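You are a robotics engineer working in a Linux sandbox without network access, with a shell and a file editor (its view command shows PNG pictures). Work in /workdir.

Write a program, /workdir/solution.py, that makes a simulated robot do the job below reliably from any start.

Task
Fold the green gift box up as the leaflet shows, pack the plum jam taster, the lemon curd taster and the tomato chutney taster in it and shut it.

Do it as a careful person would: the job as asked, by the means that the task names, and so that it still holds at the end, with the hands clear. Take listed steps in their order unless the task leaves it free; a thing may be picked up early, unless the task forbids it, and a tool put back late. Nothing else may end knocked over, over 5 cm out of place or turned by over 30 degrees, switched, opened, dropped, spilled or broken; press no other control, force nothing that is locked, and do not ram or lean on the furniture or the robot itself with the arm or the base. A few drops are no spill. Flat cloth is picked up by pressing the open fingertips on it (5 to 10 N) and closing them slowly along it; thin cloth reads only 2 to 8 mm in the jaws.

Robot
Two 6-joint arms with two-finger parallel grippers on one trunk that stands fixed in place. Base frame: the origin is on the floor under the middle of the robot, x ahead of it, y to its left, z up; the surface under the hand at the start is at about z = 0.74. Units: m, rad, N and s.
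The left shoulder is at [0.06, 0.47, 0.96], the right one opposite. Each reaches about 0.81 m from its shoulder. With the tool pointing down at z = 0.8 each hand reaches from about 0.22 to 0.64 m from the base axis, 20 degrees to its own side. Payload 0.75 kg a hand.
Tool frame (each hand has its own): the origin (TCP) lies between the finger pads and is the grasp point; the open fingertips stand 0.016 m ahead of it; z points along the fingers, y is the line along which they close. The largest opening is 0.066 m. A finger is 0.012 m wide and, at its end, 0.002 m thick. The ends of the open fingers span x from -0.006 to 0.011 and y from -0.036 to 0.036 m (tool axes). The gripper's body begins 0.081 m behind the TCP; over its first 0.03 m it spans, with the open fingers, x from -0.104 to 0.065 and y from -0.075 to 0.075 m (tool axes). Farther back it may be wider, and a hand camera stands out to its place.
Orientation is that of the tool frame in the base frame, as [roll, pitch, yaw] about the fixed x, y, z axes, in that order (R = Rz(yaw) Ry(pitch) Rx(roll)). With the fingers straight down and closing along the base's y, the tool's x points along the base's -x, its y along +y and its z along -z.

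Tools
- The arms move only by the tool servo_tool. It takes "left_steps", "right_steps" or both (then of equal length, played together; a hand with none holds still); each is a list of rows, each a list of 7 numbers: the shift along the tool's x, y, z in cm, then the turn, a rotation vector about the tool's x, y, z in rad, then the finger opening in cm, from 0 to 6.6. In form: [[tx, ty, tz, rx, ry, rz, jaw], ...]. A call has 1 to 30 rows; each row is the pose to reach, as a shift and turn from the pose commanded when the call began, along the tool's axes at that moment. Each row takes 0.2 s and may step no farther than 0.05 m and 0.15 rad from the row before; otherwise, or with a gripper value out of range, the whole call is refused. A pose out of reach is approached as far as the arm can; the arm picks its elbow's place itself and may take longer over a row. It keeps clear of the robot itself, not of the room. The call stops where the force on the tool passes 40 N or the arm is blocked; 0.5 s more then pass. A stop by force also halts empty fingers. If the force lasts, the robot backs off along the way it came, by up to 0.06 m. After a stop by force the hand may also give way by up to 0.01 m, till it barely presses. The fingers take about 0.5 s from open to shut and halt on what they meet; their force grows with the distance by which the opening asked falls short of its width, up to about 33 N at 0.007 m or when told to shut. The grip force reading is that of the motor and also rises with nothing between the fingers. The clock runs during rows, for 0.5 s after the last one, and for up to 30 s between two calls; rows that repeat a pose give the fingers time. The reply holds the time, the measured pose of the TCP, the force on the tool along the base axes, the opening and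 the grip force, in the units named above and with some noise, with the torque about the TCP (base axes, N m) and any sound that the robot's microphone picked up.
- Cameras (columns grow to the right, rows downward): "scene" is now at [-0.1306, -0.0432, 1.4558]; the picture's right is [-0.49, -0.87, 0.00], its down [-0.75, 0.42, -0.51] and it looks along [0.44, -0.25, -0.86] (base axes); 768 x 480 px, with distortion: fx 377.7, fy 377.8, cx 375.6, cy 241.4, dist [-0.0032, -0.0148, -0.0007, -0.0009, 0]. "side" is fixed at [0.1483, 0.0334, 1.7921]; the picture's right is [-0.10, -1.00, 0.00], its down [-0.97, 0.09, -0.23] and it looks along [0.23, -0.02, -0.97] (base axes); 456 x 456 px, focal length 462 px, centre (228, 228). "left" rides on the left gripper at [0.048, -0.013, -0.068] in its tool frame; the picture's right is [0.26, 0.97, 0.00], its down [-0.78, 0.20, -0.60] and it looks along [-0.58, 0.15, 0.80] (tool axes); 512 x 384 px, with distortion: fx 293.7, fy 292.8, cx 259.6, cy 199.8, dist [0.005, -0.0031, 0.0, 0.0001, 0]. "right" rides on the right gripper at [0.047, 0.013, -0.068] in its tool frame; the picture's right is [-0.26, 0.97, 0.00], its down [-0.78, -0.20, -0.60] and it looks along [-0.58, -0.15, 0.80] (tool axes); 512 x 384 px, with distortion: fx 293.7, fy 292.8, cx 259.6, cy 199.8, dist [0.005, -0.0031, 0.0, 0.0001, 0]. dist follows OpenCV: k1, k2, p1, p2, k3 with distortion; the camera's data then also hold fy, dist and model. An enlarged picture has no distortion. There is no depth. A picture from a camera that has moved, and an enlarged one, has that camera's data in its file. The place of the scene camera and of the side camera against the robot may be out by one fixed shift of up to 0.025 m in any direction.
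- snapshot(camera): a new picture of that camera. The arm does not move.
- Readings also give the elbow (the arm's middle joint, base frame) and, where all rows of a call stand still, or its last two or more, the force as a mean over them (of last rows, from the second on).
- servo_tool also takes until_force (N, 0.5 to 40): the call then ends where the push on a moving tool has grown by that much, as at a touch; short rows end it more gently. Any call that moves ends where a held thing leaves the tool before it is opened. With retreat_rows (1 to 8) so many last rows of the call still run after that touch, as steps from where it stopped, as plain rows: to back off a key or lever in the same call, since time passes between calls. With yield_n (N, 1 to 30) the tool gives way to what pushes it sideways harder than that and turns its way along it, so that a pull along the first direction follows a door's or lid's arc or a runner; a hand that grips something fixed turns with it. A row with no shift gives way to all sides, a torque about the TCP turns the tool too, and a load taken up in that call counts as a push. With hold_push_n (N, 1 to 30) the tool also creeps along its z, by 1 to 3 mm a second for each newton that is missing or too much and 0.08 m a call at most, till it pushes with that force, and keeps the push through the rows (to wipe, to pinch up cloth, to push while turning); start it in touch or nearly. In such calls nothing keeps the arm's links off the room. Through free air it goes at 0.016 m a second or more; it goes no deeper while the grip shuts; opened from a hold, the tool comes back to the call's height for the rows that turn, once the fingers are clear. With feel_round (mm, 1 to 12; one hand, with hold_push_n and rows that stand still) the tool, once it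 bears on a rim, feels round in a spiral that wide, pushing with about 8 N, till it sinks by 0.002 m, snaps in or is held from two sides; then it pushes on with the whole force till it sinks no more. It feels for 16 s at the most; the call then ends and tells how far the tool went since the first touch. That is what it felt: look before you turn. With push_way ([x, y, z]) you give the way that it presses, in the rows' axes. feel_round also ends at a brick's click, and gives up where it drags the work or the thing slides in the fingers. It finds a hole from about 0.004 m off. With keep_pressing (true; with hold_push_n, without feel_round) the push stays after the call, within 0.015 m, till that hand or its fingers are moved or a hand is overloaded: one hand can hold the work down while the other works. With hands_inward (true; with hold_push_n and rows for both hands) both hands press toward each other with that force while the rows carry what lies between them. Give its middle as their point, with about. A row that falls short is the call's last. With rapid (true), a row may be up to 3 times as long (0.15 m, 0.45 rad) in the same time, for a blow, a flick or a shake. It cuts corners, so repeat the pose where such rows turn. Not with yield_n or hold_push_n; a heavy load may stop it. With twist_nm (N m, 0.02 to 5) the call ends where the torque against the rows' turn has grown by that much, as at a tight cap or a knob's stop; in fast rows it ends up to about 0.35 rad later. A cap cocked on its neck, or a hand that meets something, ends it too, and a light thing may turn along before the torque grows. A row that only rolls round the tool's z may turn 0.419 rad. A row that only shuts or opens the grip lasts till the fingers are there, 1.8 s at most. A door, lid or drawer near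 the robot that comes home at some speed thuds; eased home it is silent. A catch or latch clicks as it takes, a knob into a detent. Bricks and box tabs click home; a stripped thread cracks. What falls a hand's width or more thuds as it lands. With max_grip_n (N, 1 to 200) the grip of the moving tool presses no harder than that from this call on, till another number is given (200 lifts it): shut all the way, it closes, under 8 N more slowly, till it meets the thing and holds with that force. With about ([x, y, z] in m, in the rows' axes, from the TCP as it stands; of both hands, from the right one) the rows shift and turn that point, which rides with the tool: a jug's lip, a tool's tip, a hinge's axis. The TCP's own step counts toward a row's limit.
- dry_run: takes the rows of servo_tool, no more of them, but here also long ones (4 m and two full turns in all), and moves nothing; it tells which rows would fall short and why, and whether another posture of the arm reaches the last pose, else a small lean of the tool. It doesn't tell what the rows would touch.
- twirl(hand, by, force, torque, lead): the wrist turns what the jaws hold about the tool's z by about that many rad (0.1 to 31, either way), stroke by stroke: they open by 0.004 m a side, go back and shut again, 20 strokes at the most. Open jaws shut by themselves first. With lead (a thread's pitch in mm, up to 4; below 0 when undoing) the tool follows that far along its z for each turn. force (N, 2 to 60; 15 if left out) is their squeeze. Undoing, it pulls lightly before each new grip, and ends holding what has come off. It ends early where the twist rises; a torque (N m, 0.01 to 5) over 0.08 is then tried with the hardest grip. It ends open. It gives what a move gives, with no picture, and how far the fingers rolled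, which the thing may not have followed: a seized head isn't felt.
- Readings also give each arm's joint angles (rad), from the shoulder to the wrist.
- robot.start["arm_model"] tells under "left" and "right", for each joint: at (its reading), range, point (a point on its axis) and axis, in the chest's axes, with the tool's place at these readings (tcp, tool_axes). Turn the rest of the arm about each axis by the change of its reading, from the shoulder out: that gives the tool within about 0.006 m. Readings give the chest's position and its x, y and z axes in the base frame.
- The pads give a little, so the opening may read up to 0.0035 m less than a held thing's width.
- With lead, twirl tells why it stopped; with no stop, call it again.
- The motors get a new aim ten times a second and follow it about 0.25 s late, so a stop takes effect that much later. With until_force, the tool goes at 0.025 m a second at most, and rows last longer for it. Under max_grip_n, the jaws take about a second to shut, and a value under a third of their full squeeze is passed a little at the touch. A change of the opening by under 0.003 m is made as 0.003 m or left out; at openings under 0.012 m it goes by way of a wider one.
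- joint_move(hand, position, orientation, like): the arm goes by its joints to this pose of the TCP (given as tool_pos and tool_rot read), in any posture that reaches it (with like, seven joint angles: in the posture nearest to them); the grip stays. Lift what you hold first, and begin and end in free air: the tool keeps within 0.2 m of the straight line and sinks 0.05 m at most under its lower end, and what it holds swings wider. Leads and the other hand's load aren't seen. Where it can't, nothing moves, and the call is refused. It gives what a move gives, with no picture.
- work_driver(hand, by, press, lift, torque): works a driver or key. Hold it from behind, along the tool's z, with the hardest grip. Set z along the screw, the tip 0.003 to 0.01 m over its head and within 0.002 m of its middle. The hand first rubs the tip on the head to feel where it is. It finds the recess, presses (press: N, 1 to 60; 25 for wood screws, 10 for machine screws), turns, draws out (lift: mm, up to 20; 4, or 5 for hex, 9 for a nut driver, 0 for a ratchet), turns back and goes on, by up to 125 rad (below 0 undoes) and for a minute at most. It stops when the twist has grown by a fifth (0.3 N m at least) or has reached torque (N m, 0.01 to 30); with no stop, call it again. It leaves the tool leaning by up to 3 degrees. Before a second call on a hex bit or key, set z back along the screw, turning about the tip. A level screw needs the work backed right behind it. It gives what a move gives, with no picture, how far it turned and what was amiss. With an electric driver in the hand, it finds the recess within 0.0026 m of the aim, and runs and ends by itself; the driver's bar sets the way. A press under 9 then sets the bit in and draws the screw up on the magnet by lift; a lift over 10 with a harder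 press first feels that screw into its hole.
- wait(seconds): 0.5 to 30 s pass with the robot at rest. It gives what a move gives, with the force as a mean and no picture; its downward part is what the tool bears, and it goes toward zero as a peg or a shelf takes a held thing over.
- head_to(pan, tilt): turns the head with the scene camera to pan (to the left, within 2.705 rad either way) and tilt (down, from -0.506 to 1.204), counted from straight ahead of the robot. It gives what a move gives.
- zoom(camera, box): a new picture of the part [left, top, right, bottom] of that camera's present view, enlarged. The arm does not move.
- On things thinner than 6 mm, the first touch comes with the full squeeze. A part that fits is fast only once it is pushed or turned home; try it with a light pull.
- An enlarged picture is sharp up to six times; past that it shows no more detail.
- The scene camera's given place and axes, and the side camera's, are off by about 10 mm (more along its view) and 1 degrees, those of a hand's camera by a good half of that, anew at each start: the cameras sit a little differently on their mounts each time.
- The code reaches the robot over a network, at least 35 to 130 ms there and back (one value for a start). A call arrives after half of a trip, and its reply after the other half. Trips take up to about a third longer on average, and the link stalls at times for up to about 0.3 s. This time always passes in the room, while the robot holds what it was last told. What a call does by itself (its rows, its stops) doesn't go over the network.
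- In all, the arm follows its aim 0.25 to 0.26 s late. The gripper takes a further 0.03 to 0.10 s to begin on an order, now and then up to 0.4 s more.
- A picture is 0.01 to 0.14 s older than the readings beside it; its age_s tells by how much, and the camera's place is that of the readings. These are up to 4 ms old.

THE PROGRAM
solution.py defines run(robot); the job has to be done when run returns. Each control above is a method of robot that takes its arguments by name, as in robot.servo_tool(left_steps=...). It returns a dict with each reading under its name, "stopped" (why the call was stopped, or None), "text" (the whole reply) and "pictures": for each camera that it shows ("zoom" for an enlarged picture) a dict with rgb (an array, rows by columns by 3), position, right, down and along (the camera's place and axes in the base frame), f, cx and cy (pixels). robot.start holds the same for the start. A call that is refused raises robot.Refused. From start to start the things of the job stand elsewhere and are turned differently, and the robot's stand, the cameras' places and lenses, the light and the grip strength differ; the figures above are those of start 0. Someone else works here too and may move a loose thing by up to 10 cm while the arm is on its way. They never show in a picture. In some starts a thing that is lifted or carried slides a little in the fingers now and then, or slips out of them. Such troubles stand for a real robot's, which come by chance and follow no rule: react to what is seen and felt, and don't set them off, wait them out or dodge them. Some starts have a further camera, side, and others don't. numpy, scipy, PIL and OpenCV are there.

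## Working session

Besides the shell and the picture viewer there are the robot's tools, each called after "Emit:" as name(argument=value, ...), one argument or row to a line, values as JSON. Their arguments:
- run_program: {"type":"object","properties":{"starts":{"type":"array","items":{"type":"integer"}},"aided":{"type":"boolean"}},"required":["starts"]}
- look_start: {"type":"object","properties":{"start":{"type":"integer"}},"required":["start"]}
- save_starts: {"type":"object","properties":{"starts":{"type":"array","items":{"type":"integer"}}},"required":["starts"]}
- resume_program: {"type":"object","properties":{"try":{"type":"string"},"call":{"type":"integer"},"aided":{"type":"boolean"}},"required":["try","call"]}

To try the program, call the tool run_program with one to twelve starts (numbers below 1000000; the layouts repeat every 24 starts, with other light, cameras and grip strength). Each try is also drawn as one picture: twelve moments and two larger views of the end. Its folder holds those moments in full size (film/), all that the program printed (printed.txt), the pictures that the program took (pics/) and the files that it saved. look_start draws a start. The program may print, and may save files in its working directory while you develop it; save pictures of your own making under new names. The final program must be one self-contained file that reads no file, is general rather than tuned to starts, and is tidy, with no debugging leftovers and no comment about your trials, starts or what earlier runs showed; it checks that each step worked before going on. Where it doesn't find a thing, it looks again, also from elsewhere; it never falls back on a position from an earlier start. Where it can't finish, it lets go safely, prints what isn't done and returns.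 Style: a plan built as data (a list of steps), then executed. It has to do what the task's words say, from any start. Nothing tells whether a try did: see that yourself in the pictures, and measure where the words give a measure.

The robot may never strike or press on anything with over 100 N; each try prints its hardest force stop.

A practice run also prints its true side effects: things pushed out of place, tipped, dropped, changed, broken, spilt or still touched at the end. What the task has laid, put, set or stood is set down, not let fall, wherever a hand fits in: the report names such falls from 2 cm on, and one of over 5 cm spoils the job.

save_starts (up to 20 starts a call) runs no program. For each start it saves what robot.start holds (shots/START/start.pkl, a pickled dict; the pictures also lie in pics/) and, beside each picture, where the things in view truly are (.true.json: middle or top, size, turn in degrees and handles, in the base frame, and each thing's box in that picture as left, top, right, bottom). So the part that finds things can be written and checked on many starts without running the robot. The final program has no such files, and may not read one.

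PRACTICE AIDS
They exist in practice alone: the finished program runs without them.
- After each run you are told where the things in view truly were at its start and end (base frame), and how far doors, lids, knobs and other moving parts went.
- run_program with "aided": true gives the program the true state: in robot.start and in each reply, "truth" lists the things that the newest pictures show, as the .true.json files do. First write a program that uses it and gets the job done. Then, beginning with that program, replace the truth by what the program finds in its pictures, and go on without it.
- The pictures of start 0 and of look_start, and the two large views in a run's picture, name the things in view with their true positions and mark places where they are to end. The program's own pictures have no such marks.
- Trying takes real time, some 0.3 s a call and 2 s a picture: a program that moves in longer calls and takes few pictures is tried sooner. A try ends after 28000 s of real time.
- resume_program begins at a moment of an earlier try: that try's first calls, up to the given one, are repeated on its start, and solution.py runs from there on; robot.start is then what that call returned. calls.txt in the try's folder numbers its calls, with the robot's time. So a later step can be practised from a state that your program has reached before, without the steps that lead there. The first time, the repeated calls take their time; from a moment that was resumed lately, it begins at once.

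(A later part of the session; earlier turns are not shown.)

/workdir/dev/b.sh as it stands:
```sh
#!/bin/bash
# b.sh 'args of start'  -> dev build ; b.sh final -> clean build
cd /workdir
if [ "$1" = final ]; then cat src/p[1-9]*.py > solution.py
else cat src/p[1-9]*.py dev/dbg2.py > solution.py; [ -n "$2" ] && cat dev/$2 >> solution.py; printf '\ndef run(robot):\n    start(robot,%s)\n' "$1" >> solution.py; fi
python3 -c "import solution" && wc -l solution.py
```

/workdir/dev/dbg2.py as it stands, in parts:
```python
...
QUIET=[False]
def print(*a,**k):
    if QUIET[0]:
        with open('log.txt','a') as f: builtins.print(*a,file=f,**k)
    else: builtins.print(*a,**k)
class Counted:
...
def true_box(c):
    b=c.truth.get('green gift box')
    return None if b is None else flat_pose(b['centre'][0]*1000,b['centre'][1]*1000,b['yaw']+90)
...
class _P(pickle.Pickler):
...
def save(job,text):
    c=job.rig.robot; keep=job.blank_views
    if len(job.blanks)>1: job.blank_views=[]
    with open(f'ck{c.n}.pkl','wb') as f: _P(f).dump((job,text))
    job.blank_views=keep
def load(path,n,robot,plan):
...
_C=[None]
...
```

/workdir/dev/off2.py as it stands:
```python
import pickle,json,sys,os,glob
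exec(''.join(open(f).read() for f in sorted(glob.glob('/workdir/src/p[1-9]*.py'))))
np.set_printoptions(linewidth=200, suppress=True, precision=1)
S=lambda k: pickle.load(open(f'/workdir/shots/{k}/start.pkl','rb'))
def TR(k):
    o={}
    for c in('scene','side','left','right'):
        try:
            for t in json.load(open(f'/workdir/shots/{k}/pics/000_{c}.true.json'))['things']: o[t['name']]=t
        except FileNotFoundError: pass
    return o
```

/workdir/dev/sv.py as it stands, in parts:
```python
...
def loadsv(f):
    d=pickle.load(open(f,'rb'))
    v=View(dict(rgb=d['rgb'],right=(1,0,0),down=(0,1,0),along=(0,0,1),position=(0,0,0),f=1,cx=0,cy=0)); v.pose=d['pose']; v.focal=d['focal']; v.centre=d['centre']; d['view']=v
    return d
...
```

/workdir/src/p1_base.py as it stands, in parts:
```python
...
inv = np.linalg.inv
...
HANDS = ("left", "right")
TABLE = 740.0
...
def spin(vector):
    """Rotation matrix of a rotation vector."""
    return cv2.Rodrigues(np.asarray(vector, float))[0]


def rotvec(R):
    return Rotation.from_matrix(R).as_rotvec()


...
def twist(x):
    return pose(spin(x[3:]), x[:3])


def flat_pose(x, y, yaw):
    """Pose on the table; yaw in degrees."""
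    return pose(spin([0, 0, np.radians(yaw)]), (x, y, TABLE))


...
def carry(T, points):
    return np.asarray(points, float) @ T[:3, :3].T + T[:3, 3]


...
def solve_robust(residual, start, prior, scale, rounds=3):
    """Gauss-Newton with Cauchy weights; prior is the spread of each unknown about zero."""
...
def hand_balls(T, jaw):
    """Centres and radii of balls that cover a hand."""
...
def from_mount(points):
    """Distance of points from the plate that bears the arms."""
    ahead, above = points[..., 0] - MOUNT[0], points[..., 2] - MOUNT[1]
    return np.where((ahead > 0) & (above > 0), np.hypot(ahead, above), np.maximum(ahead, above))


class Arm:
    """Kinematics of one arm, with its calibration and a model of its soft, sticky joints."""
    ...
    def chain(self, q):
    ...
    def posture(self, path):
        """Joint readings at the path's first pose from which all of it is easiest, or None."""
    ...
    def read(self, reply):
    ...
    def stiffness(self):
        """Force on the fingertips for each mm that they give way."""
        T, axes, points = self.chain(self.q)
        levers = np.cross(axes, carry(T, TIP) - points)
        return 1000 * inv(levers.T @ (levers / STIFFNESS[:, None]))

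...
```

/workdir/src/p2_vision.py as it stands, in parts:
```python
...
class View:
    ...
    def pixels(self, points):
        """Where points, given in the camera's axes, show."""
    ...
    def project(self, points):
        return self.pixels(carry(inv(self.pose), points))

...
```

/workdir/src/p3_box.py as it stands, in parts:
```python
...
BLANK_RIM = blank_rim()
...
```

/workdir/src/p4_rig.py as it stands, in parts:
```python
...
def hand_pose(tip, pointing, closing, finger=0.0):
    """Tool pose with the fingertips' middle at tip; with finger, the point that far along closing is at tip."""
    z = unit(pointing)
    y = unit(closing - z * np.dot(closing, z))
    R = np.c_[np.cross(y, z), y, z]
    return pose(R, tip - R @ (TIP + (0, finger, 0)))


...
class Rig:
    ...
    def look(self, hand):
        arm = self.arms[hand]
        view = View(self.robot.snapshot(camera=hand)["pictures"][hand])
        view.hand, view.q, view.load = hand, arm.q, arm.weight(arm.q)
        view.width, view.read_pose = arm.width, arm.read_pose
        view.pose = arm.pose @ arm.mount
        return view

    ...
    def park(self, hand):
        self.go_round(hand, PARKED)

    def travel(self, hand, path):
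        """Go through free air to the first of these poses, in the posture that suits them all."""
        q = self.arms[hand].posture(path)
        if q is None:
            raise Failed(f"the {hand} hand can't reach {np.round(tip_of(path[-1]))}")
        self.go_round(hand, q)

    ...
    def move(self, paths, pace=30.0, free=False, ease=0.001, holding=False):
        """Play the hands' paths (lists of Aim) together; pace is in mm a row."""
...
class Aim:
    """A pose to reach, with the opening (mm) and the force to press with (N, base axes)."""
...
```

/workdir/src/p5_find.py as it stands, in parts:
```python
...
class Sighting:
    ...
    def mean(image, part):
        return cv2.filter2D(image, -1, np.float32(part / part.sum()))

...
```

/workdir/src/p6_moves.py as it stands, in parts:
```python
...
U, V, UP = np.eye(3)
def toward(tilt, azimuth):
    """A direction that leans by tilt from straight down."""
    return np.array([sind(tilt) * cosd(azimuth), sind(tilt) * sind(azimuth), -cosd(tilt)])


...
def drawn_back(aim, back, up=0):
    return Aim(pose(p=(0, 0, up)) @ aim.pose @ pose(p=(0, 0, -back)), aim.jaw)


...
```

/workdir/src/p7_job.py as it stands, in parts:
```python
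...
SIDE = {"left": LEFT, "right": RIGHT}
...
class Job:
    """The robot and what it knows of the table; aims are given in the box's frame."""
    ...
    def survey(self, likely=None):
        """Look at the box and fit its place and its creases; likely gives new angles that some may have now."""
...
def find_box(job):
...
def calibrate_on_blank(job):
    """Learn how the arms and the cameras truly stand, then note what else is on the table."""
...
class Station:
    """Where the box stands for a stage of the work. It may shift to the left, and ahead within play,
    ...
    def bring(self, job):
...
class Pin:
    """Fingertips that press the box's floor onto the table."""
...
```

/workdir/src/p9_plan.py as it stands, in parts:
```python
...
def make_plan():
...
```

```bash
cd /workdir; cat > dev/tr.sh <<'EOF'
#!/bin/bash
awk -v a=$2 -v b=$3 '$1>=a && $1<=b' /workdir/runs/$1/trace.txt | sed 's/^\([0-9]*\) \([a-z_]\{1,8\}\)[a-z_]*:[0-9]*/\1 \2/; s/ p0,0,0//g; s/-0\([, ]\)/0\1/g' | cut -c1-${4:-140}
EOF
chmod +x dev/tr.sh; dev/tr.sh 093_start1 255 272; echo; dev/tr.sh 093_start15 293 310
```

```text
255 seat L[-93,-30,10] m0.1,1.0,-0.3 F1,-2,1 w66 R|F27 m-29,13,0 box-10,6,1,0
256 seat L[-93,-30,10] m0.1,0.5,-1.2 F-1,0,1 w66 R|F27 m-29,13,0 box-10,6,1,0
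257 seat L[-93,-30,10] m0.5,-0.5,-0.2 F0,0,-2 w66 R|F28 m-29,13,0 box-10,6,1,0
258 seat L[-88,-30,5] m1.0,-1.4,0.7 p7,0,-1 F-12,1,13 w66 R|F27 m-29,13,0 box-10,6,1,0
259 hook L[-85,-30,26] m17.2,4.7,1.7 p7,0,-2 F0,0,-3 w66 R|F27 m-29,13,0 box-6,6,1,0
260 hook L[-85,-30,26] m18.2,3.5,2.8 p7,0,-2 F0,0,-2 w66 R|F27 m-29,13,0 box-6,6,1,0
261 hook L[-94,-30,12] m0.8,-0.1,-0.7 F1,-1,1 w66 R|F27 m-29,13,0 box-6,6,1,0
262 seat L[-93,-30,10] m0.2,0.7,0.1 F-1,2,2 w66 R|F27 m-29,13,0 box-6,6,1,0
263 seat L[-88,-30,5] m1.6,-0.4,0.7 p4,0,-1 F-6,4,7 w66 R|F28 m-29,13,0 box-6,6,1,0
264 hook L[-82,-30,23] m1.5,3.7,-0.9 p3,0,-1 F-1,0,-2 w66 R|F27 m-29,13,0 box-5,5,1,0
265 hook L[-41,-30,64] m-0.6,1.4,-0.9 p1,0,-2 F-3,2,0 w66 R|F28 m-29,13,0 box-5,5,1,0
266 raise_fr L[-25,-30,66] m1.2,-2.0,-1.2 F-2,3,0 w57 R|F27 m-29,13,0 box-5,5,1,0
267 raise_fr L[-25,-30,66] m0.9,-1.0,-1.1 p-2,1,3 F-2,0,1 w57 R|F27 m-29,13,0 box-5,5,1,0
268 raise_fr L[-10,-30,61] m-0.8,1.7,0.2 p-3,2,6 F-1,2,2 w51 R|F27 m-29,13,0 box-5,5,1,0
269 raise_fr L[3,-30,49] m1.7,-0.4,2.6 p-2,2,4 F-4,2,3 w44 R|F27 m-24,11,0 box-5,5,1,0
270 raise_fr L[3,-30,49] m2.5,-1.2,2.5 p-2,1,2 F-2,3,4 w44 R|F28 m-23,10,0 box-5,5,1,0
271 raise_fr L[3,-30,49] m2.1,-1.3,2.4 p-2,1,0 F-1,3,5 w44 R|F28 m-23,10,0 box-5,5,1,0
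272 raise_fr L[3,-30,49] m0.7,-1.5,1.9 p-2,1,-2 F-1,-1,4 w44 R|F27 m-23,10,0 box-5,5,1,0

293 seat L[-93,-30,10] m-1.3,1.9,0.4 F0,-1,1 w66 R|F27 m-22,8,-2 box7,0,1,-1
294 seat L[-93,-30,10] m0.7,-1.1,-0.5 F-2,3,2 w66 R|F28 m-22,8,-2 box7,0,1,-1
295 seat L[-93,-30,10] m-0.0,0.0,0.6 F2,-2,-2 w66 R|F27 m-22,8,-2 box7,0,1,-1
296 seat L[-88,-30,5] m3.6,0.5,0.8 p7,0,-1 F-13,4,8 w66 R|F25 m-23,7,-2 box9,0,1,-1
297 hook L[-85,-30,26] m17.0,4.5,2.0 p7,0,-2 F0,0,-1 w66 R|F28 m-23,7,-2 box11,0,1,-2
298 hook L[-85,-30,26] m19.5,4.3,3.4 p7,0,-2 F0,0,-2 w66 R|F27 m-23,7,-2 box11,0,1,-2
299 hook L[-94,-30,12] m-0.6,0.8,-0.6 F0,-2,0 w66 R|F28 m-23,7,-2 box11,0,1,-2
300 seat L[-93,-30,10] m-1.6,1.0,-1.2 F-2,2,1 w66 R|F27 m-23,7,-2 box11,0,1,-2
301 seat L[-93,-30,10] m-0.3,-0.6,-0.0 F-1,1,-2 w66 R|F27 m-23,7,-2 box11,0,1,-2
302 seat L[-88,-30,5] m1.5,-1.1,1.0 p4,0,-1 F-9,3,11 w66 R|F28 m-23,7,-2 box11,0,1,-2
303 hook L[-82,-30,23] m2.9,2.3,-0.5 p3,0,-1 F0,0,-2 w66 R|F27 m-23,7,-2 box12,0,1,-2
304 hook L[-41,-30,64] m0.8,-0.1,-1.5 p1,0,-2 F-2,3,1 w66 R|F26 m-23,7,-2 box12,0,1,-2
305 raise_fr L[-25,-30,66] m-0.4,-1.7,-0.2 F-2,3,1 w58 R|F27 m-23,7,-2 box12,0,1,-2
306 raise_fr L[-10,-30,61] m0.4,-0.0,0.2 p0,1,1 F-2,2,1 w51 R|F28 m-23,7,-2 box12,0,1,-2
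307 raise_fr L[3,-30,49] m0.5,-2.1,1.9 p-1,1,1 F-3,1,3 w44 R|F27 m-22,6,-2 box12,0,1,-2
308 raise_fr L[3,-30,49] m0.9,-2.3,1.9 p0,1,-1 F-3,1,2 w44 R|F27 m-21,6,-2 box12,0,1,-2
309 raise_fr L[3,-30,49] m0.3,-2.9,1.2 p-1,1,-2 F-2,0,3 w44 R|F27 m-21,6,-2 box12,0,1,-2
310 raise_fr L[3,-30,49] m-0.1,-2.7,1.1 p-1,2,-2 F-2,-2,4 w44 R|F26 m-21,6,-2 box12,0,1,-2
```

```bash
cd /workdir; dev/tr.sh 093_start4 214 244 | cut -c1-120; echo; dev/tr.sh 093_start4 328 352| cut -c1-120
```

```text
214 take R[26,-85,120] m-0.0,-0.8,2.3 F0,1,0 w16 box0,-1,1,-0
215 take R[26,-85,120] m-0.5,-0.7,0.1 F-1,-2,2 w16 box0,-1,1,-0
216 take R[28,-70,17] m-5.4,-0.0,-3.0 F-3,-5,1 w16 box0,-1,1,0 bw=70
217 take R[28,-70,17] m-2.5,2.8,-0.0 F-2,-3,2 w16 box0,-1,1,-0
218 take R[28,-70,17] m-0.5,0.6,2.1 F4,5,-2 w16 box0,-1,1,-0
219 take R[28,-70,17] m-1.9,-1.4,-4.9 F-4,-6,2 w16 box0,-1,1,-0
220 take R[28,-70,7] m0.8,-1.9,0.8 p0,0,-18 F0,0,17 w16 box0,-1,1,-0
221 take R[28,-70,7] m-19.6,7.3,0.8 p-3,0,-24 F1,1,26 w16 box0,-1,1,-0
222 take R[28,-70,7] m-20.6,7.2,1.0 p-3,0,-26 F-2,-3,29 w16 box0,-1,1,-0
224 hook L[-52,268,308] m-41.8,-295.9,-184.5 F-1,-1,2 w44 R|F27 m-21,7,1 box-1,-1,1,-0
225 seat L[-93,-30,10] m-1.1,0.6,-1.8 F1,0,0 w66 R|F26 m-20,7,1 box-1,-1,1,-0
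226 seat L[-93,-30,10] m0.1,-0.8,-1.3 F-1,1,-1 w66 R|F26 m-20,7,1 box-1,-1,1,-0
227 seat L[-93,-30,10] m0.5,-2.0,0.4 F0,1,-3 w66 R|F27 m-20,7,1 box-1,-1,1,-0
228 seat L[-93,-30,10] m-0.1,-0.7,0.4 F-1,0,-3 w66 R|F27 m-20,7,1 box-1,-1,1,-0
229 seat L[-88,-30,5] m-2.0,-1.1,2.9 p7,0,-1 F-15,3,13 w66 R|F27 m-21,7,1 box-1,-1,1,-0
230 hook L[-85,-30,26] m4.8,2.6,-1.4 p7,0,-2 F-8,-2,-4 w66 R|F27 m-21,7,1 box4,-1,1,-1 fw=14
231 hook L[-85,-30,26] m5.4,2.9,-0.6 p7,0,-2 F-8,0,-4 w66 R|F27 m-21,7,1 box5,-1,1,-1
232 hook L[-94,-30,12] m0.2,0.3,1.5 F1,0,2 w66 R|F27 m-21,7,1 box5,-1,1,-1 fw=1
233 seat L[-93,-30,10] m-0.6,0.1,2.1 F-1,1,2 w66 R|F27 m-21,7,1 box5,-1,1,-1
234 seat L[-93,-30,10] m-0.1,0.4,1.6 F-1,2,1 w66 R|F26 m-21,8,1 box5,-1,1,-1
235 seat L[-93,-30,10] m0.8,0.7,-0.4 F-1,2,1 w66 R|F26 m-21,8,1 box5,-1,1,-1
236 seat L[-93,-30,10] m1.2,-0.9,1.7 F1,-1,-2 w66 R|F26 m-21,8,1 box5,-1,1,-1
237 seat L[-88,-30,5] m-4.1,-2.3,2.4 p4,0,-1 F-16,6,19 w66 R|F26 m-21,7,1 box5,-1,1,-1
238 hook L[-82,-30,23] m2.9,3.3,-1.0 p3,0,-1 F0,0,-2 w66 R|F27 m-21,8,1 box5,-1,1,-1
239 hook L[-41,-30,64] m0.7,0.7,-1.6 p1,0,-2 F-1,2,1 w66 R|F27 m-21,8,1 box5,-1,1,-1
240 raise_fr L[-25,-30,66] m0.7,-0.4,-1.0 F-1,2,0 w58 R|F26 m-21,8,1 box5,-1,1,-1
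241 raise_fr L[-10,-30,61] m0.9,-2.1,0.3 p-1,1,2 F-1,2,0 w51 R|F26 m-21,8,1 box5,-1,1,-1
242 raise_fr L[-10,-30,61] m2.0,-2.5,0.3 p-2,2,3 F0,1,1 w51 R|F26 m-21,8,1 box5,-1,1,-1
243 raise_fr L[-10,-30,61] m-0.1,0.3,-0.3 p-4,3,5 F-1,1,1 w51 R|F27 m-21,8,1 box5,-1,1,-1
244 raise_fr L[3,-30,49] m-1.1,-1.9,1.8 p-4,3,5 F-2,3,4 w44 R|F26 m-17,5,1 box5,-1,1,-1

328 bring L[89,152,141] m-120.1,-30.1,79.5 F3,0,-2 w44 box-1,-1,1,-1
329 bring box-1,-1,1,-1
331 take R[-46,-716,310] m10.1,541.9,-72.3 F-2,-3,0 w16 box0,-2,1,-1
332 take R[-36,-174,238] m58.6,83.6,-113.1 F-4,-4,0 w16 box0,-2,1,-1
334 take R[26,-85,120] m-1.1,-0.5,3.6 F1,0,1 w16 box0,-1,1,-1
335 take R[26,-85,120] m-3.1,-1.9,-4.7 F-3,-4,-1 w16 box0,-1,1,-1
336 take R[26,-85,120] m0.7,-0.3,3.9 F0,0,-3 w16 box0,-1,1,-1
337 take R[26,-85,120] m-0.5,1.9,0.4 F-4,-5,0 w16 box0,-1,1,-1
338 take R[28,-70,17] m-1.2,-2.2,-0.6 F-3,-4,2 w16 box0,-1,1,-1
339 take R[28,-70,17] m0.1,-0.4,-0.3 F-4,-5,2 w16 box0,-1,1,-1
340 take R[28,-70,7] m0.3,-1.5,1.0 p0,0,-18 F-1,-1,21 w16 box0,-1,1,-1
341 take R[28,-70,7] m-27.6,11.6,0.7 p-3,0,-22 F-3,-4,24 w16 box0,-1,1,-1
342 take R[28,-70,7] m-28.1,11.6,1.0 p-3,0,-25 F1,2,24 w16 box0,-1,1,-1
343 take R[28,-70,7] m-28.5,11.6,0.9 p-3,0,-28 F1,2,25 w16 box0,-1,1,-1
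344 take R[28,-70,7] m-27.9,11.4,0.8 p-3,0,-30 F2,3,28 w16 box0,-1,1,-1
346 hook L[-61,265,303] m-32.2,-292.8,-180.5 F0,-1,1 w44 R|F29 m-28,11,1 box0,-2,1,-1
347 seat L[-93,-30,10] m0.8,-1.3,1.7 F1,1,1 w66 R|F29 m-28,11,1 box0,-2,1,-1
348 seat L[-93,-30,10] m0.8,-0.0,-0.2 F1,0,2 w66 R|F29 m-28,11,1 box0,-2,1,-1
349 seat L[-88,-30,3] m-4.1,-0.9,3.5 p6,0,-1 F-20,6,24 w66 R|F28 m-28,11,1 box0,-2,1,-1
350 hook L[-85,-30,26] m5.5,3.4,-1.9 p6,0,-2 F-4,-2,-6 w66 R|F28 m-28,11,0 box3,-2,1,-2 fw=20
351 hook L[-85,-30,26] m5.7,3.4,-1.0 p6,0,-2 F-5,-2,-4 w66 R|F29 m-29,11,1 box3,-2,1,-2
352 hook L[-94,-30,12] m-1.3,0.1,-0.8 F0,1,1 w66 R|F29 m-29,11,1 box3,-2,1,-2 fw=8
```

```bash
cd /workdir; cat > dev/t40.py <<'EOF'
exec(open('/workdir/dev/off2.py').read())
np.set_printoptions(precision=2)
def pinfo(hand,pin,B):
    arm=Arm(hand,S(0)); T=B@pin.aim.pose; q=arm.posture([B@drawn_back(pin.aim,20,pin.height).pose,T])
    if q is None: print('none'); return
    arm.q=q; K=B[:3,:3].T@arm.stiffness()@B[:3,:3]; C=inv(K)
    print('q',q,'C mm/N',C[0],C[1],C[2],'K(u,v | z fixed)',np.diag(K)[:2],K[0,1].round(2),K[0,2].round(2),K[1,2].round(2))
pinfo('right',Pin("right", (28, -70), 48, 84, 16),flat_pose(375,225,0))
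pinfo('right',Pin("right", (12, -50), 42, 52, 60),flat_pose(340,225,0))
pinfo('left',Pin("left", (-5, 30), 25, 90, 40),flat_pose(345,225,-13))
pinfo('right',Pin("right", (-10, -25), 18, 70, 6, roll=165, height=190),flat_pose(335,120,0))
EOF
python3 dev/t40.py; dev/tr.sh 093_start22 221 236 | cut -c1-120; for s in 1 8 15 19; do grep " take:" runs/093_start$s/trace.txt | grep "R\[28,-70,7\]" | head -3 | cut -c1-90; done
```

```text
q [ 0.95  0.87  0.97  0.66  0.64 -0.92] C mm/N [ 8.52 -4.05  0.48] [-4.05  2.91  0.96] [0.48 0.96 3.11] K(u,v | z fixed) [0.59 1.89] 0.94 -0.38 -0.73
q [ 1.21  0.86  0.94 -0.33  0.66  0.49] C mm/N [ 8.85 -3.71  0.5 ] [-3.71  2.59  1.01] [0.5  1.01 3.05] K(u,v | z fixed) [0.48 1.86] 0.82 -0.35 -0.75
q [ 0.37  0.09  2.1   0.53  0.96 -1.74] C mm/N [2.03 0.74 0.54] [ 0.74  3.45 -0.65] [ 0.54 -0.65  1.  ] K(u,v | z fixed) [0.75 0.43] -0.27 -0.58 0.43
q [1.12 0.76 0.75 0.03 1.33 2.77] C mm/N [ 8.23 -3.36  0.2 ] [-3.36  2.66  0.6 ] [0.2  0.6  2.15] K(u,v | z fixed) [0.28 0.94] 0.39 -0.14 -0.3
221 take R[28,-70,17] m-0.6,-1.0,-1.4 F-3,-4,2 w16 box-3,4,1,1
222 take R[28,-70,17] m0.5,0.2,-0.6 F-4,-5,2 w16 box-3,4,1,1
223 take R[28,-70,7] m0.2,-1.7,0.4 p0,0,-18 F1,1,17 w16 box-3,4,1,1
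224 take R[28,-70,7] m-30.1,12.8,0.4 p-3,0,-25 F0,-2,27 w16 box-3,4,1,1
226 hook L[-45,262,308] m-48.6,-290.3,-185.3 F0,0,2 w44 R|F26 m-31,13,0 box-3,3,1,1
227 seat L[-93,-30,10] m-1.1,0.4,-1.0 F1,0,0 w66 R|F25 m-31,13,0 box-3,3,1,1
228 seat L[-93,-30,10] m-0.3,-2.7,-0.4 F-1,0,-3 w66 R|F26 m-31,13,0 box-3,3,1,1
229 seat L[-93,-30,10] m-1.0,0.4,-0.9 F2,-2,-2 w66 R|F27 m-31,13,0 box-3,3,1,1
230 seat L[-93,-30,10] m-0.6,0.8,-0.2 F0,0,-1 w66 R|F26 m-31,13,0 box-3,3,1,1
231 seat L[-88,-30,5] m2.5,1.1,0.7 p7,0,-1 F-13,2,6 w66 R|F26 m-31,13,0 box-2,3,1,1
232 hook L[-85,-30,26] m5.1,3.3,-2.7 p7,0,-2 F-8,-2,-4 w66 R|F25 m-31,13,0 box2,2,1,0 fw=15
233 hook L[-85,-30,26] m5.1,3.6,-1.9 p7,0,-2 F-7,-2,-5 w66 R|F26 m-30,13,0 box2,2,1,-1
234 hook L[-94,-30,12] m0.2,-0.4,-0.8 F0,-1,1 w66 R|F26 m-30,13,0 box2,2,1,-1 fw=3
235 seat L[-93,-30,10] m-0.8,1.7,-1.1 F-2,2,1 w66 R|F25 m-30,13,0 box2,2,1,-1
236 seat L[-93,-30,10] m-0.5,1.3,-1.0 F-1,2,1 w66 R|F26 m-30,13,0 box2,2,1,-1
250 take:1492 R[28,-70,7] m-0.8,-0.6,0.1 p0,0,-18 F1,3,16 w16 box-10,6,1,1
251 take:1495 R[28,-70,7] m-29.1,12.5,-0.2 p-3,-0,-25 F-3,-5,26 w16 box-10,6,1,1
252 take:1495 R[28,-70,7] m-29.4,12.6,-0.5 p-3,-0,-27 F-2,-3,30 w16 box-10,6,1,1
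209 take:1492 R[28,-70,7] m2.5,-2.3,1.7 p0,0,-18 F1,1,16 w16 box4,0,1,-0
210 take:1495 R[28,-70,7] m-15.4,6.1,1.4 p-3,-0,-25 F3,3,24 w16 box4,0,1,-0
211 take:1495 R[28,-70,7] m-16.9,4.8,1.2 p-3,-0,-27 F3,5,27 w16 box4,0,1,-0
288 take:1492 R[28,-70,7] m-0.8,-3.2,-1.8 p0,0,-18 F-1,-2,18 w16 box7,2,1,-0
289 take:1495 R[28,-70,7] m-22.5,7.1,-1.8 p-3,0,-24 F-0,-1,25 w16 box7,2,1,-0
290 take:1495 R[28,-70,7] m-22.3,7.7,-1.8 p-3,0,-26 F3,3,28 w16 box7,2,1,-0
229 take:1492 R[28,-70,7] m-0.7,-1.1,0.1 p0,0,-18 F-0,-0,18 w16 box1,-1,1,0
230 take:1495 R[28,-70,7] m-30.7,12.5,0.0 p-3,0,-24 F-0,-1,26 w16 box1,-1,1,0
231 take:1495 R[28,-70,7] m-30.9,12.4,0.0 p-3,0,-26 F-0,1,28 w16 box1,-1,1,0
```

```bash
cd /workdir; cat > dev/t41.py <<'EOF'
exec(open('/workdir/dev/sv.py').read())
from PIL import Image
T=[]
for f in ('093_start4/sv223','093_start19/sv232'):
    d=loadsv(f'runs/{f}.pkl'); v=d['view']; im=np.ascontiguousarray(v.rgb.copy()); B=d['fit'][0]
    c,r=d['balls']; n=len(c)//2
    for p in (c[n],c[n+4]): cv2.circle(im,np.int32(v.project(p)),2,(255,0,0),-1)
    g=v.project(carry(B,(28,-70,7))); cv2.circle(im,np.int32(g),2,(255,255,0),-1)
    x,y=np.int32(g); im=(255*(im/255.)**0.6).astype(np.uint8); T.append(cv2.resize(im[y-70:y+70,x-80:x+140],None,fx=2.5,fy=2.5))
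Image.fromarray(np.hstack(T)).save('/tmp/m.png')
EOF
ls runs/093_start19/sv23*; python3 dev/t41.py
```

```text
runs/093_start19/sv232.pkl
```

View /tmp/m.png

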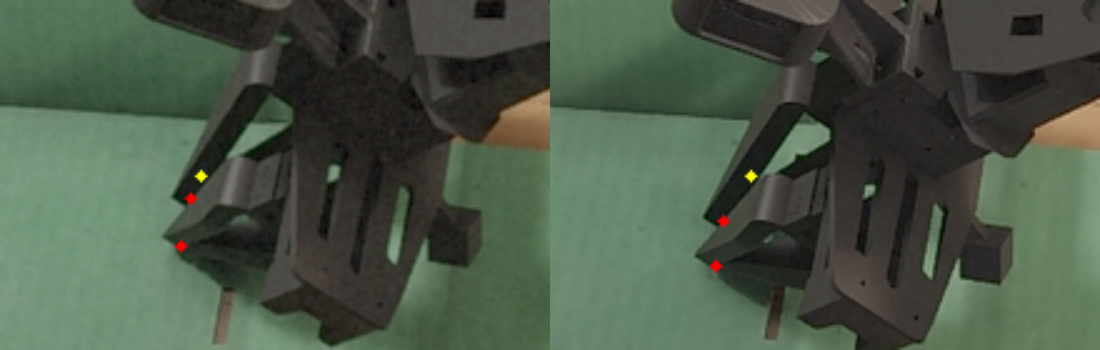

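```bash
cd /workdir; cat > dev/t42.py <<'EOF'
exec(open('/workdir/dev/off2.py').read())
exec(open('/workdir/dev/dbg2.py').read())
calibrate=_cal
import copy
np.set_printoptions(precision=1)
def cal2(arms,views,blanks,sig=50,spread=None):
    spread = np.r_[[0.015] * 6, 1e-6, 0.0007, 0.002, 0.006, 0.006, 0.01] if spread is None else spread
    prior = np.r_[spread, spread, [15] * 3, [0.02] * 3, np.tile([sig, sig, min(sig,1.0), sig/500], len(blanks))]
    def unpack(x):
        places = [B @ twist([*e[:3], 0, 0, e[3]]) for B, e in zip(blanks, x[30:].reshape(-1, 4))]
        return dict(zip(HANDS, x[:24].reshape(2, 2, 6))), twist(x[24:30]), places
    def residual(x,split=False):
        errors, scene_error, places = unpack(x); parts = []
        for place, view in ((place, view) for place, own in zip(places, views) for view in own):
            if view.hand:
                arm, (offset, droop) = arms[view.hand], errors[view.hand]
                camera = arm.chain(view.q + offset + droop * view.load)[0] @ arm.mount
            else: camera = view.given @ scene_error
            points, found, normal = view.rim
            parts.append(np.sum((view.pixels(carry(inv(camera) @ place, points)) - found) * normal, 1) / 6)
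        return parts if split else np.concatenate(parts)
    x = np.zeros(len(prior))
    for scale in (10, 3, 1, 0.5): x, sd = solve_robust(residual, x, prior, scale)
    errors, se, places = unpack(x); A=copy.deepcopy(arms)
    for h,(o,d) in errors.items(): A[h].offset,A[h].droop=o,d
    return A,places[-1],np.array([6*np.sqrt(np.mean(p**2)) for p in residual(x,True)]),sd[30:34],se
if __name__=='__main__':
  for run,n,sv in(('093_start1',45,43),('093_start15',51,49),('093_start4',44,42),('093_start8',43,41),('093_start22',44,42),('093_start19',44,42)):
    plan=make_plan(); job,_=load(run,n,None,plan); T=pickle.load(open(f'runs/{run}/sv{sv}.pkl','rb'))['T']; arms=job.rig.arms
    A,B,r,sd,se=cal2(arms,job.blank_views,job.blanks); A2,B2,r2,_,se2=cal2(arms,job.blank_views,[T],0.3)
    print(run,'err',(inv(T)@B)[:3,3],'sd',sd[:3],'\n  rms',r,'\n  true',r2)
    for h in HANDS:
        v=[v for v in job.blank_views[0] if v.hand==h][0]; nom=inv(v.read_pose)@v.given; D=inv(nom)@arms[h].mount
        print('  ',h,'mount',D[:3,3],np.degrees(rotvec(D[:3,:3])),'off',np.degrees(A[h].offset),np.degrees(A2[h].offset),1000*A2[h].droop)
EOF
python3 dev/t42.py
```

```text
093_start1 err [  5.7 -10.8   0.2] sd [0.9 1.  0.7] 
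  rms [0.3 0.4 0.4 0.5 0.3 0.4 0.4 0.4 0.3 0.4 0.5] 
  true [0.3 0.8 0.6 1.2 2.2 0.9 0.5 0.4 0.3 0.5 0.8]
   left mount [ 2.1 -2.8  7.4] [-0.2 -0.1  0. ] off [ 0.9  0.2  0.1  0.6 -4.8  0.4] [ 1.5 -2.5  1.2  0.7 -5.8  2.1] [ 0.   2.1  7.4 19.9  5.4 -1.7]
   right mount [ 3.8  2.  -5.7] [ 0.1 -0.2  0. ] off [-0.9 -0.1  0.1 -0.1 -0.5 -1.2] [-0.   0.4  0.1 -0.1 -0.4 -1.6] [ 0.  -0.4 -1.6 -2.8  0.3 -1.1]
093_start15 err [-1.2 -2.4 -2.1] sd [1.1 1.3 0.8] 
  rms [0.3 0.3 0.7 0.5 0.5 0.5 0.4 0.6 0.6 0.7 0.5] 
  true [0.3 0.4 0.7 0.6 0.6 0.6 0.4 0.7 0.8 0.8 0.5]
   left mount [ 2.5 -1.4  7.1] [-0.4 -0.2 -0.1] off [-1.1  0.4 -0.5  3.3  0.5  0.1] [-1.5  0.1 -0.2  3.4  0.6 -0.2] [ 0.   0.2  1.1  2.2 -2.  -1.2]
   right mount [-2.3 -5.8  2.5] [ 0.5  0.2 -0.1] off [ 0.2  0.3 -0.1 -1.1 -0.3 -0.7] [-0.   0.5 -0.2 -1.1 -0.1 -1. ] [ 0.  -0.2  0.7  1.1  2.7  0.2]
093_start4 err [1.5 1.1 1.1] sd [0.8 0.8 0.6] 
  rms [0.4 0.3 0.4 0.4 0.4 0.3 0.4 0.4 0.3 0.5 0.5] 
  true [0.4 0.3 0.4 0.5 0.5 0.4 0.5 0.4 0.4 0.5 0.7]
   left mount [1.9 1.1 1.4] [-0.3 -0.2 -0.3] off [-1.2 -0.7  0.6  2.8 -1.2 -0.4] [-0.9 -0.7  0.6  2.9 -1.3 -0.1] [ 0.   0.3  1.1  1.4 -3.7 -0.1]
   right mount [ 1.5 -2.5  1.2] [-0.3  0.   0.4] off [-0.5  0.1  0.1  1.9 -0.8 -0.1] [-0.4 -0.1  0.2  1.9 -0.8 -0.1] [ 0.  -0.1 -0.3  0.7 -8.1 -1.2]
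093_start8 err [-2.  -0.1  0.5] sd [1.2 1.2 0.7] 
  rms [0.3 0.3 0.5 0.4 0.4 0.5 0.4 0.4 0.4 0.5 0.5] 
  true [0.3 0.3 0.4 0.4 0.4 0.4 0.4 0.5 0.7 0.4 0.6]
   left mount [-2.1  6.8 -0.8] [0.4 0.  1. ] off [-1.3 -0.5  0.6  3.2  0.1 -0.9] [-1.4 -0.2  0.3  3.1  0.1 -0.7] [ 0.  -0.1  1.1  3.7 -7.7 -0.1]
   right mount [ 1.4  1.8 -6.6] [-0. -0.  0.] off [-0.5 -0.4 -0.1  2.9 -0.2 -2.7] [-0.8 -0.1  0.1  2.9 -0.  -3.2] [ 0.   0.1 -1.4  3.8 -2.2 -1.1]
093_start22 err [ 3.4 -2.3  0.3] sd [0.8 0.8 0.6] 
  rms [0.3 0.3 0.3 0.3 0.3 0.4 0.4 0.4 0.4 0.3 0.4] 
  true [0.3 0.5 0.4 0.5 0.7 0.6 0.5 0.4 0.4 0.4 0.5]
   left mount [ 0.5  0.9 -2.7] [-0.3 -0.5  0.5] off [-0.6 -0.4  0.6  2.9 -2.5  3.6] [-0.5 -1.5  1.3  3.1 -2.9  4. ] [0.  1.  1.3 5.8 0.  0.1]
   right mount [ 5.   0.5 -1.5] [-0.1  0.2  0.2] off [-1.2 -0.  -0.   1.9  0.6 -1.5] [-0.9  0.3 -0.   1.9  0.7 -1.8] [ 0.  -0.2 -1.4  2.8  3.3  0.8]
093_start19 err [ 0.3 -0.7  1. ] sd [0.9 0.9 0.6] 
  rms [0.4 0.3 0.4 0.4 0.4 0.4 0.4 0.5 0.5 0.5 0.4] 
  true [0.4 0.4 0.5 0.8 0.7 0.7 0.6 0.6 0.4 0.8 0.4]
   left mount [ 0.8 -0.9 -5.5] [ 0.5 -0.1  0.4] off [ 0.6 -0.3  0.  -0.8 -1.   1.5] [ 0.5 -0.7  0.4 -0.6 -1.3  1.9] [ 0.   1.   1.7  0.  -0.4 -0.8]
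   right mount [1.2 3.7 3.7] [-0.4  0.3 -0.5] off [-1.3  0.1  0.   2.8  0.7 -0.3] [-1.4  0.3 -0.6  2.8  1.2 -0.7] [ 0.   0.1 -0.9 -1.3  8.5  0.7]
```

```bash
cd /workdir; cat > dev/e54.py <<'EOF'
def start(robot,*a,**k):
    robot=Counted(robot); job=Job(robot); rig=job.rig; _C[0]=robot; QUIET[0]=True
    find_box(job); calibrate_on_blank(job); Station(340,225,0,play=(-80,0)).bring(job); calibrate_on_blank(job)
    rng=np.random.default_rng(1); B=job.box.pose; extra=[]
    for hand,arm in rig.arms.items():
        n=0
        for _ in range(4000):
            tip=carry(B,(rng.uniform(-110,120),rng.uniform(-200,200),rng.uniform(50,130)))
            p=toward(rng.uniform(0,75),-90*SIDE[hand]+rng.uniform(-100,100)*(1 if rng.random()<.7 else 1.8)); T=hand_pose(tip,p,spin(p*rng.uniform(-np.pi,np.pi))@np.cross(UP,p))
            c,r=hand_balls(T,66)
            if (c[:,2]-r).min()<TABLE+35 or (from_mount(c)-r).min()<15 or (c[:,0]+r).max()>545: continue
            cam=carry(inv(T@arm.mount),carry(B,BLANK_RIM[0])); ins=(cam[:,2]>60)&(np.abs(cam[:,0])<0.8*cam[:,2])&(np.abs(cam[:,1])<0.6*cam[:,2])
            if ins.sum()<150: continue
            try: rig.travel(hand,[T]); rig.move({hand:[Aim(T,(66,50,30,66)[n%4])]*2},free=True)
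            except (Failed,robot.Refused): continue
            v=rig.look(hand); v.slip=arm.slip.copy(); extra.append(v); n+=1
            if n==22: break
        rig.park(hand)
    job.survey(); T=true_box(robot)
    for v in extra+sum(job.blank_views,[]): v.smooth=v.green=v.bright=None
    with open('data.pkl','wb') as f: _P(f).dump(((job,extra,T),''))
EOF
dev/b.sh '' e54.py
```

```text
2118 solution.py
```

Emit:
run_program(
  starts=[1,15],
  aided=true,
)

```text
start 1: the program ran to its end; ended at 377 s after 307 calls; force stops 0; side effects: none; picture: runs/094_start1/film.png
truly, at the start (base frame, m): green gift box middle [0.363, 0.147, 0.741], turned -58.0 degrees; plum jam taster middle [0.5, -0.157, 0.764], turned 157.0 degrees; green gift box inside top [0.367, 0.149, 0.743], turned -58.0 degrees; lemon curd taster middle [0.475, -0.215, 0.764], turned 157.0 degrees; tomato chutney taster middle [0.45, -0.273, 0.764], turned 157.0 degrees; green gift box front wall middle [0.288, 0.101, 0.741], turned to 0.0 degrees (shut 90.0, open 0.0); green gift box right front ear middle [0.349, 0.003, 0.741], turned to -0.0 degrees (shut 90.0, open 0.0); green gift box right outer wall middle [0.429, 0.04, 0.741], turned to -0.0 degrees (shut 90.0, open 0.0); green gift box right wall top middle [0.448, 0.009, 0.741], turned to 0.0 degrees (shut 90.0, open 0.0); green gift box left front ear middle [0.228, 0.199, 0.741], turned to -0.0 degrees (shut 90.0, open 0.0); green gift box back wall middle [0.439, 0.194, 0.741], turned to -0.0 degrees (shut 90.0, open 0.0); green gift box left outer wall middle [0.297, 0.254, 0.741], turned to -0.0 degrees (shut 90.0, open 0.0); green gift box right back ear middle [0.498, 0.095, 0.741], turned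 to 0.0 degrees (shut 90.0, open 0.0); green gift box right inner wall middle [0.466, -0.021, 0.741], turned to 0.0 degrees (shut 90.0, open 0.0); green gift box left wall top middle [0.278, 0.285, 0.741], turned to 0.0 degrees (shut 90.0, open 0.0); green gift box left back ear middle [0.378, 0.291, 0.741], turned to 0.0 degrees (shut 90.0, open 0.0)
truly, at the end (base frame, m): green gift box middle [0.331, 0.228, 0.742], turned -88.0 degrees; plum jam taster middle [0.5, -0.157, 0.764], turned 157.0 degrees; green gift box inside top [0.335, 0.228, 0.743], turned -88.0 degrees; lemon curd taster middle [0.475, -0.215, 0.764], turned 157.0 degrees; tomato chutney taster middle [0.45, -0.273, 0.764], turned 157.0 degrees; green gift box left inner wall middle [0.323, 0.424, 0.742], turned to 0.3 degrees (shut 90.0, open 0.0); green gift box left wall top middle [0.324, 0.389, 0.742], turned to 0.2 degrees (shut 90.0, open 0.0); green gift box left outer wall middle [0.326, 0.353, 0.742], turned to 0.0 degrees (shut 90.0, open 0.0); green gift box left front ear middle [0.239, 0.339, 0.742], turned to 0.0 degrees (shut 90.0, open 0.0); green gift box left back ear middle [0.414, 0.346, 0.742], turned to 0.0 degrees (shut 90.0, open 0.0); green gift box left lid wing middle [0.503, 0.341, 0.742], turned to 0.0 degrees (shut 90.0, open 0.0); green gift box front wall middle [0.243, 0.224, 0.742], turned to 0.0 degrees (shut 90.0, open 0.0); green gift box back wall middle [0.42, 0.231, 0.742], turned to -0.0 degrees (shut 90.0, open 0.0)
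truly, parts that move: green gift box front wall turns from 90 (shut) to 0 (open) degrees: 0 at the start, 0 to 0 on the way, 0 at the end; green gift box right front ear turns from 90 (shut) to 0 (open) degrees: -0 at the start, -0 to -0 on the way, 0 at the end; green gift box right outer wall turns from 90 (shut) to 0 (open) degrees: -0 at the start, -0 to -0 on the way, -0 at the end; green gift box right wall top turns from 90 (shut) to 0 (open) degrees: 0 at the start, 0 to 0.2 on the way, 0.2 at the end; green gift box left front ear turns from 90 (shut) to 0 (open) degrees: -0 at the start, -0 to -0 on the way, 0 at the end; green gift box back wall turns from 90 (shut) to 0 (open) degrees: -0 at the start, -0 to -0 on the way, -0 at the end; green gift box left outer wall turns from 90 (shut) to 0 (open) degrees: -0 at the start, -0 to -0 on the way, 0 at the end; green gift box right back ear turns from 90 (shut) to 0 (open) degrees: 0 at the start, 0 to 0 on the way, 0 at the end

start 15: the program ran to its end; ended at 414 s after 308 calls; force stops 0; side effects: none; picture: runs/094_start15/film.png
truly, at the start (base frame, m): green gift box middle [0.275, -0.005, 0.741], turned -116.0 degrees; plum jam taster middle [0.41, -0.322, 0.764], turned 72.0 degrees; green gift box inside top [0.278, -0.006, 0.743], turned -116.0 degrees; lemon curd taster middle [0.35, -0.303, 0.764], turned 72.0 degrees; tomato chutney taster middle [0.29, -0.284, 0.764], turned 72.0 degrees; green gift box back wall middle [0.355, -0.044, 0.741], turned to -0.0 degrees (shut 90.0, open 0.0); green gift box right outer wall middle [0.219, -0.118, 0.741], turned to -0.0 degrees (shut 90.0, open 0.0); green gift box front wall middle [0.195, 0.035, 0.741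], turned to 0.0 degrees (shut 90.0, open 0.0); green gift box right back ear middle [0.302, -0.147, 0.741], turned to 0.0 degrees (shut 90.0, open 0.0); green gift box right wall top middle [0.203, -0.15, 0.741], turned to 0.0 degrees (shut 90.0, open 0.0); green gift box left outer wall middle [0.331, 0.108, 0.741], turned to -0.0 degrees (shut 90.0, open 0.0); green gift box left back ear middle [0.404, 0.06, 0.741], turned to 0.0 degrees (shut 90.0, open 0.0); green gift box lid middle [0.433, -0.083, 0.741], turned to -0.0 degrees (shut 90.0, open 0.0); green gift box right inner wall middle [0.187, -0.181, 0.741], turned to 0.0 degrees (shut 90.0, open 0.0); green gift box right lid wing middle [0.386, -0.178, 0.741], turned to 0.0 degrees (shut 90.0, open 0.0); green gift box left front ear middle [0.247, 0.137, 0.741], turned to -0.0 degrees (shut 90.0, open 0.0)
truly, at the end (base frame, m): green gift box middle [0.338, 0.224, 0.742], turned -92.0 degrees; plum jam taster middle [0.41, -0.322, 0.764], turned 72.0 degrees; green gift box inside top [0.342, 0.224, 0.743], turned -92.0 degrees; lemon curd taster middle [0.35, -0.303, 0.764], turned 72.0 degrees; tomato chutney taster middle [0.29, -0.284, 0.764], turned 72.0 degrees; green gift box left inner wall middle [0.344, 0.421, 0.742], turned to 0.1 degrees (shut 90.0, open 0.0); green gift box left wall top middle [0.343, 0.386, 0.742], turned to 0.1 degrees (shut 90.0, open 0.0); green gift box left outer wall middle [0.342, 0.35, 0.742], turned to 0.0 degrees (shut 90.0, open 0.0); green gift box left front ear middle [0.254, 0.342, 0.742], turned to 0.0 degrees (shut 90.0, open 0.0); green gift box left back ear middle [0.429, 0.336, 0.742], turned to 0.0 degrees (shut 90.0, open 0.0); taster tray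 middle [0.35, -0.303, 0.746], turned 72.0 degrees; green gift box left lid wing middle [0.518, 0.325, 0.742], turned to 0.0 degrees (shut 90.0, open 0.0); green gift box front wall middle [0.249, 0.227, 0.742], turned to 0.0 degrees (shut 90.0, open 0.0); green gift box back wall middle [0.427, 0.221, 0.742], turned to -0.0 degrees (shut 90.0, open 0.0)
truly, parts that move: green gift box back wall turns from 90 (shut) to 0 (open) degrees: -0 at the start, -0 to -0 on the way, -0 at the end; green gift box right outer wall turns from 90 (shut) to 0 (open) degrees: -0 at the start, -0 to -0 on the way, -0 at the end; green gift box front wall turns from 90 (shut) to 0 (open) degrees: 0 at the start, 0 to 0 on the way, 0 at the end; green gift box right back ear turns from 90 (shut) to 0 (open) degrees: 0 at the start, -0.1 to 0.1 on the way, 0.1 at the end; green gift box right wall top turns from 90 (shut) to 0 (open) degrees: 0 at the start, 0 to 0.3 on the way, 0.3 at the end; green gift box left outer wall turns from 90 (shut) to 0 (open) degrees: -0 at the start, -0 to -0 on the way, 0 at the end; green gift box left back ear turns from 90 (shut) to 0 (open) degrees: 0 at the start, 0 to 0 on the way, 0 at the end; green gift box lid turns from 90 (shut) to 0 (open) degrees: -0 at the start, -0 to -0 on the way, 0 at the end
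```

```bash
cd /workdir && ls && wc -l src/* && cat dev/b.sh && ls runs | tail -20
```

```text
dev
old
pics
runs
shots
solution.py
src
start0
  259 src/p1_base.py
  111 src/p2_vision.py
  153 src/p3_box.py
  249 src/p4_rig.py
  225 src/p5_find.py
  158 src/p6_moves.py
  399 src/p7_job.py
  280 src/p8_steps.py
  122 src/p9_plan.py
 1956 total
#!/bin/bash
# b.sh 'args of start'  -> dev build ; b.sh final -> clean build
cd /workdir
if [ "$1" = final ]; then cat src/p[1-9]*.py > solution.py
else cat src/p[1-9]*.py dev/dbg2.py > solution.py; [ -n "$2" ] && cat dev/$2 >> solution.py; printf '\ndef run(robot):\n    start(robot,%s)\n' "$1" >> solution.py; fi
python3 -c "import solution" && wc -l solution.py
083_start0
084_start0
085_start0
086_start15
086_start19
087_start15
087_start19
088_start15
089_start19
090_start19
091_start0
092_start0
093_start1
093_start15
093_start19
093_start22
093_start4
093_start8
094_start1
094_start15
```

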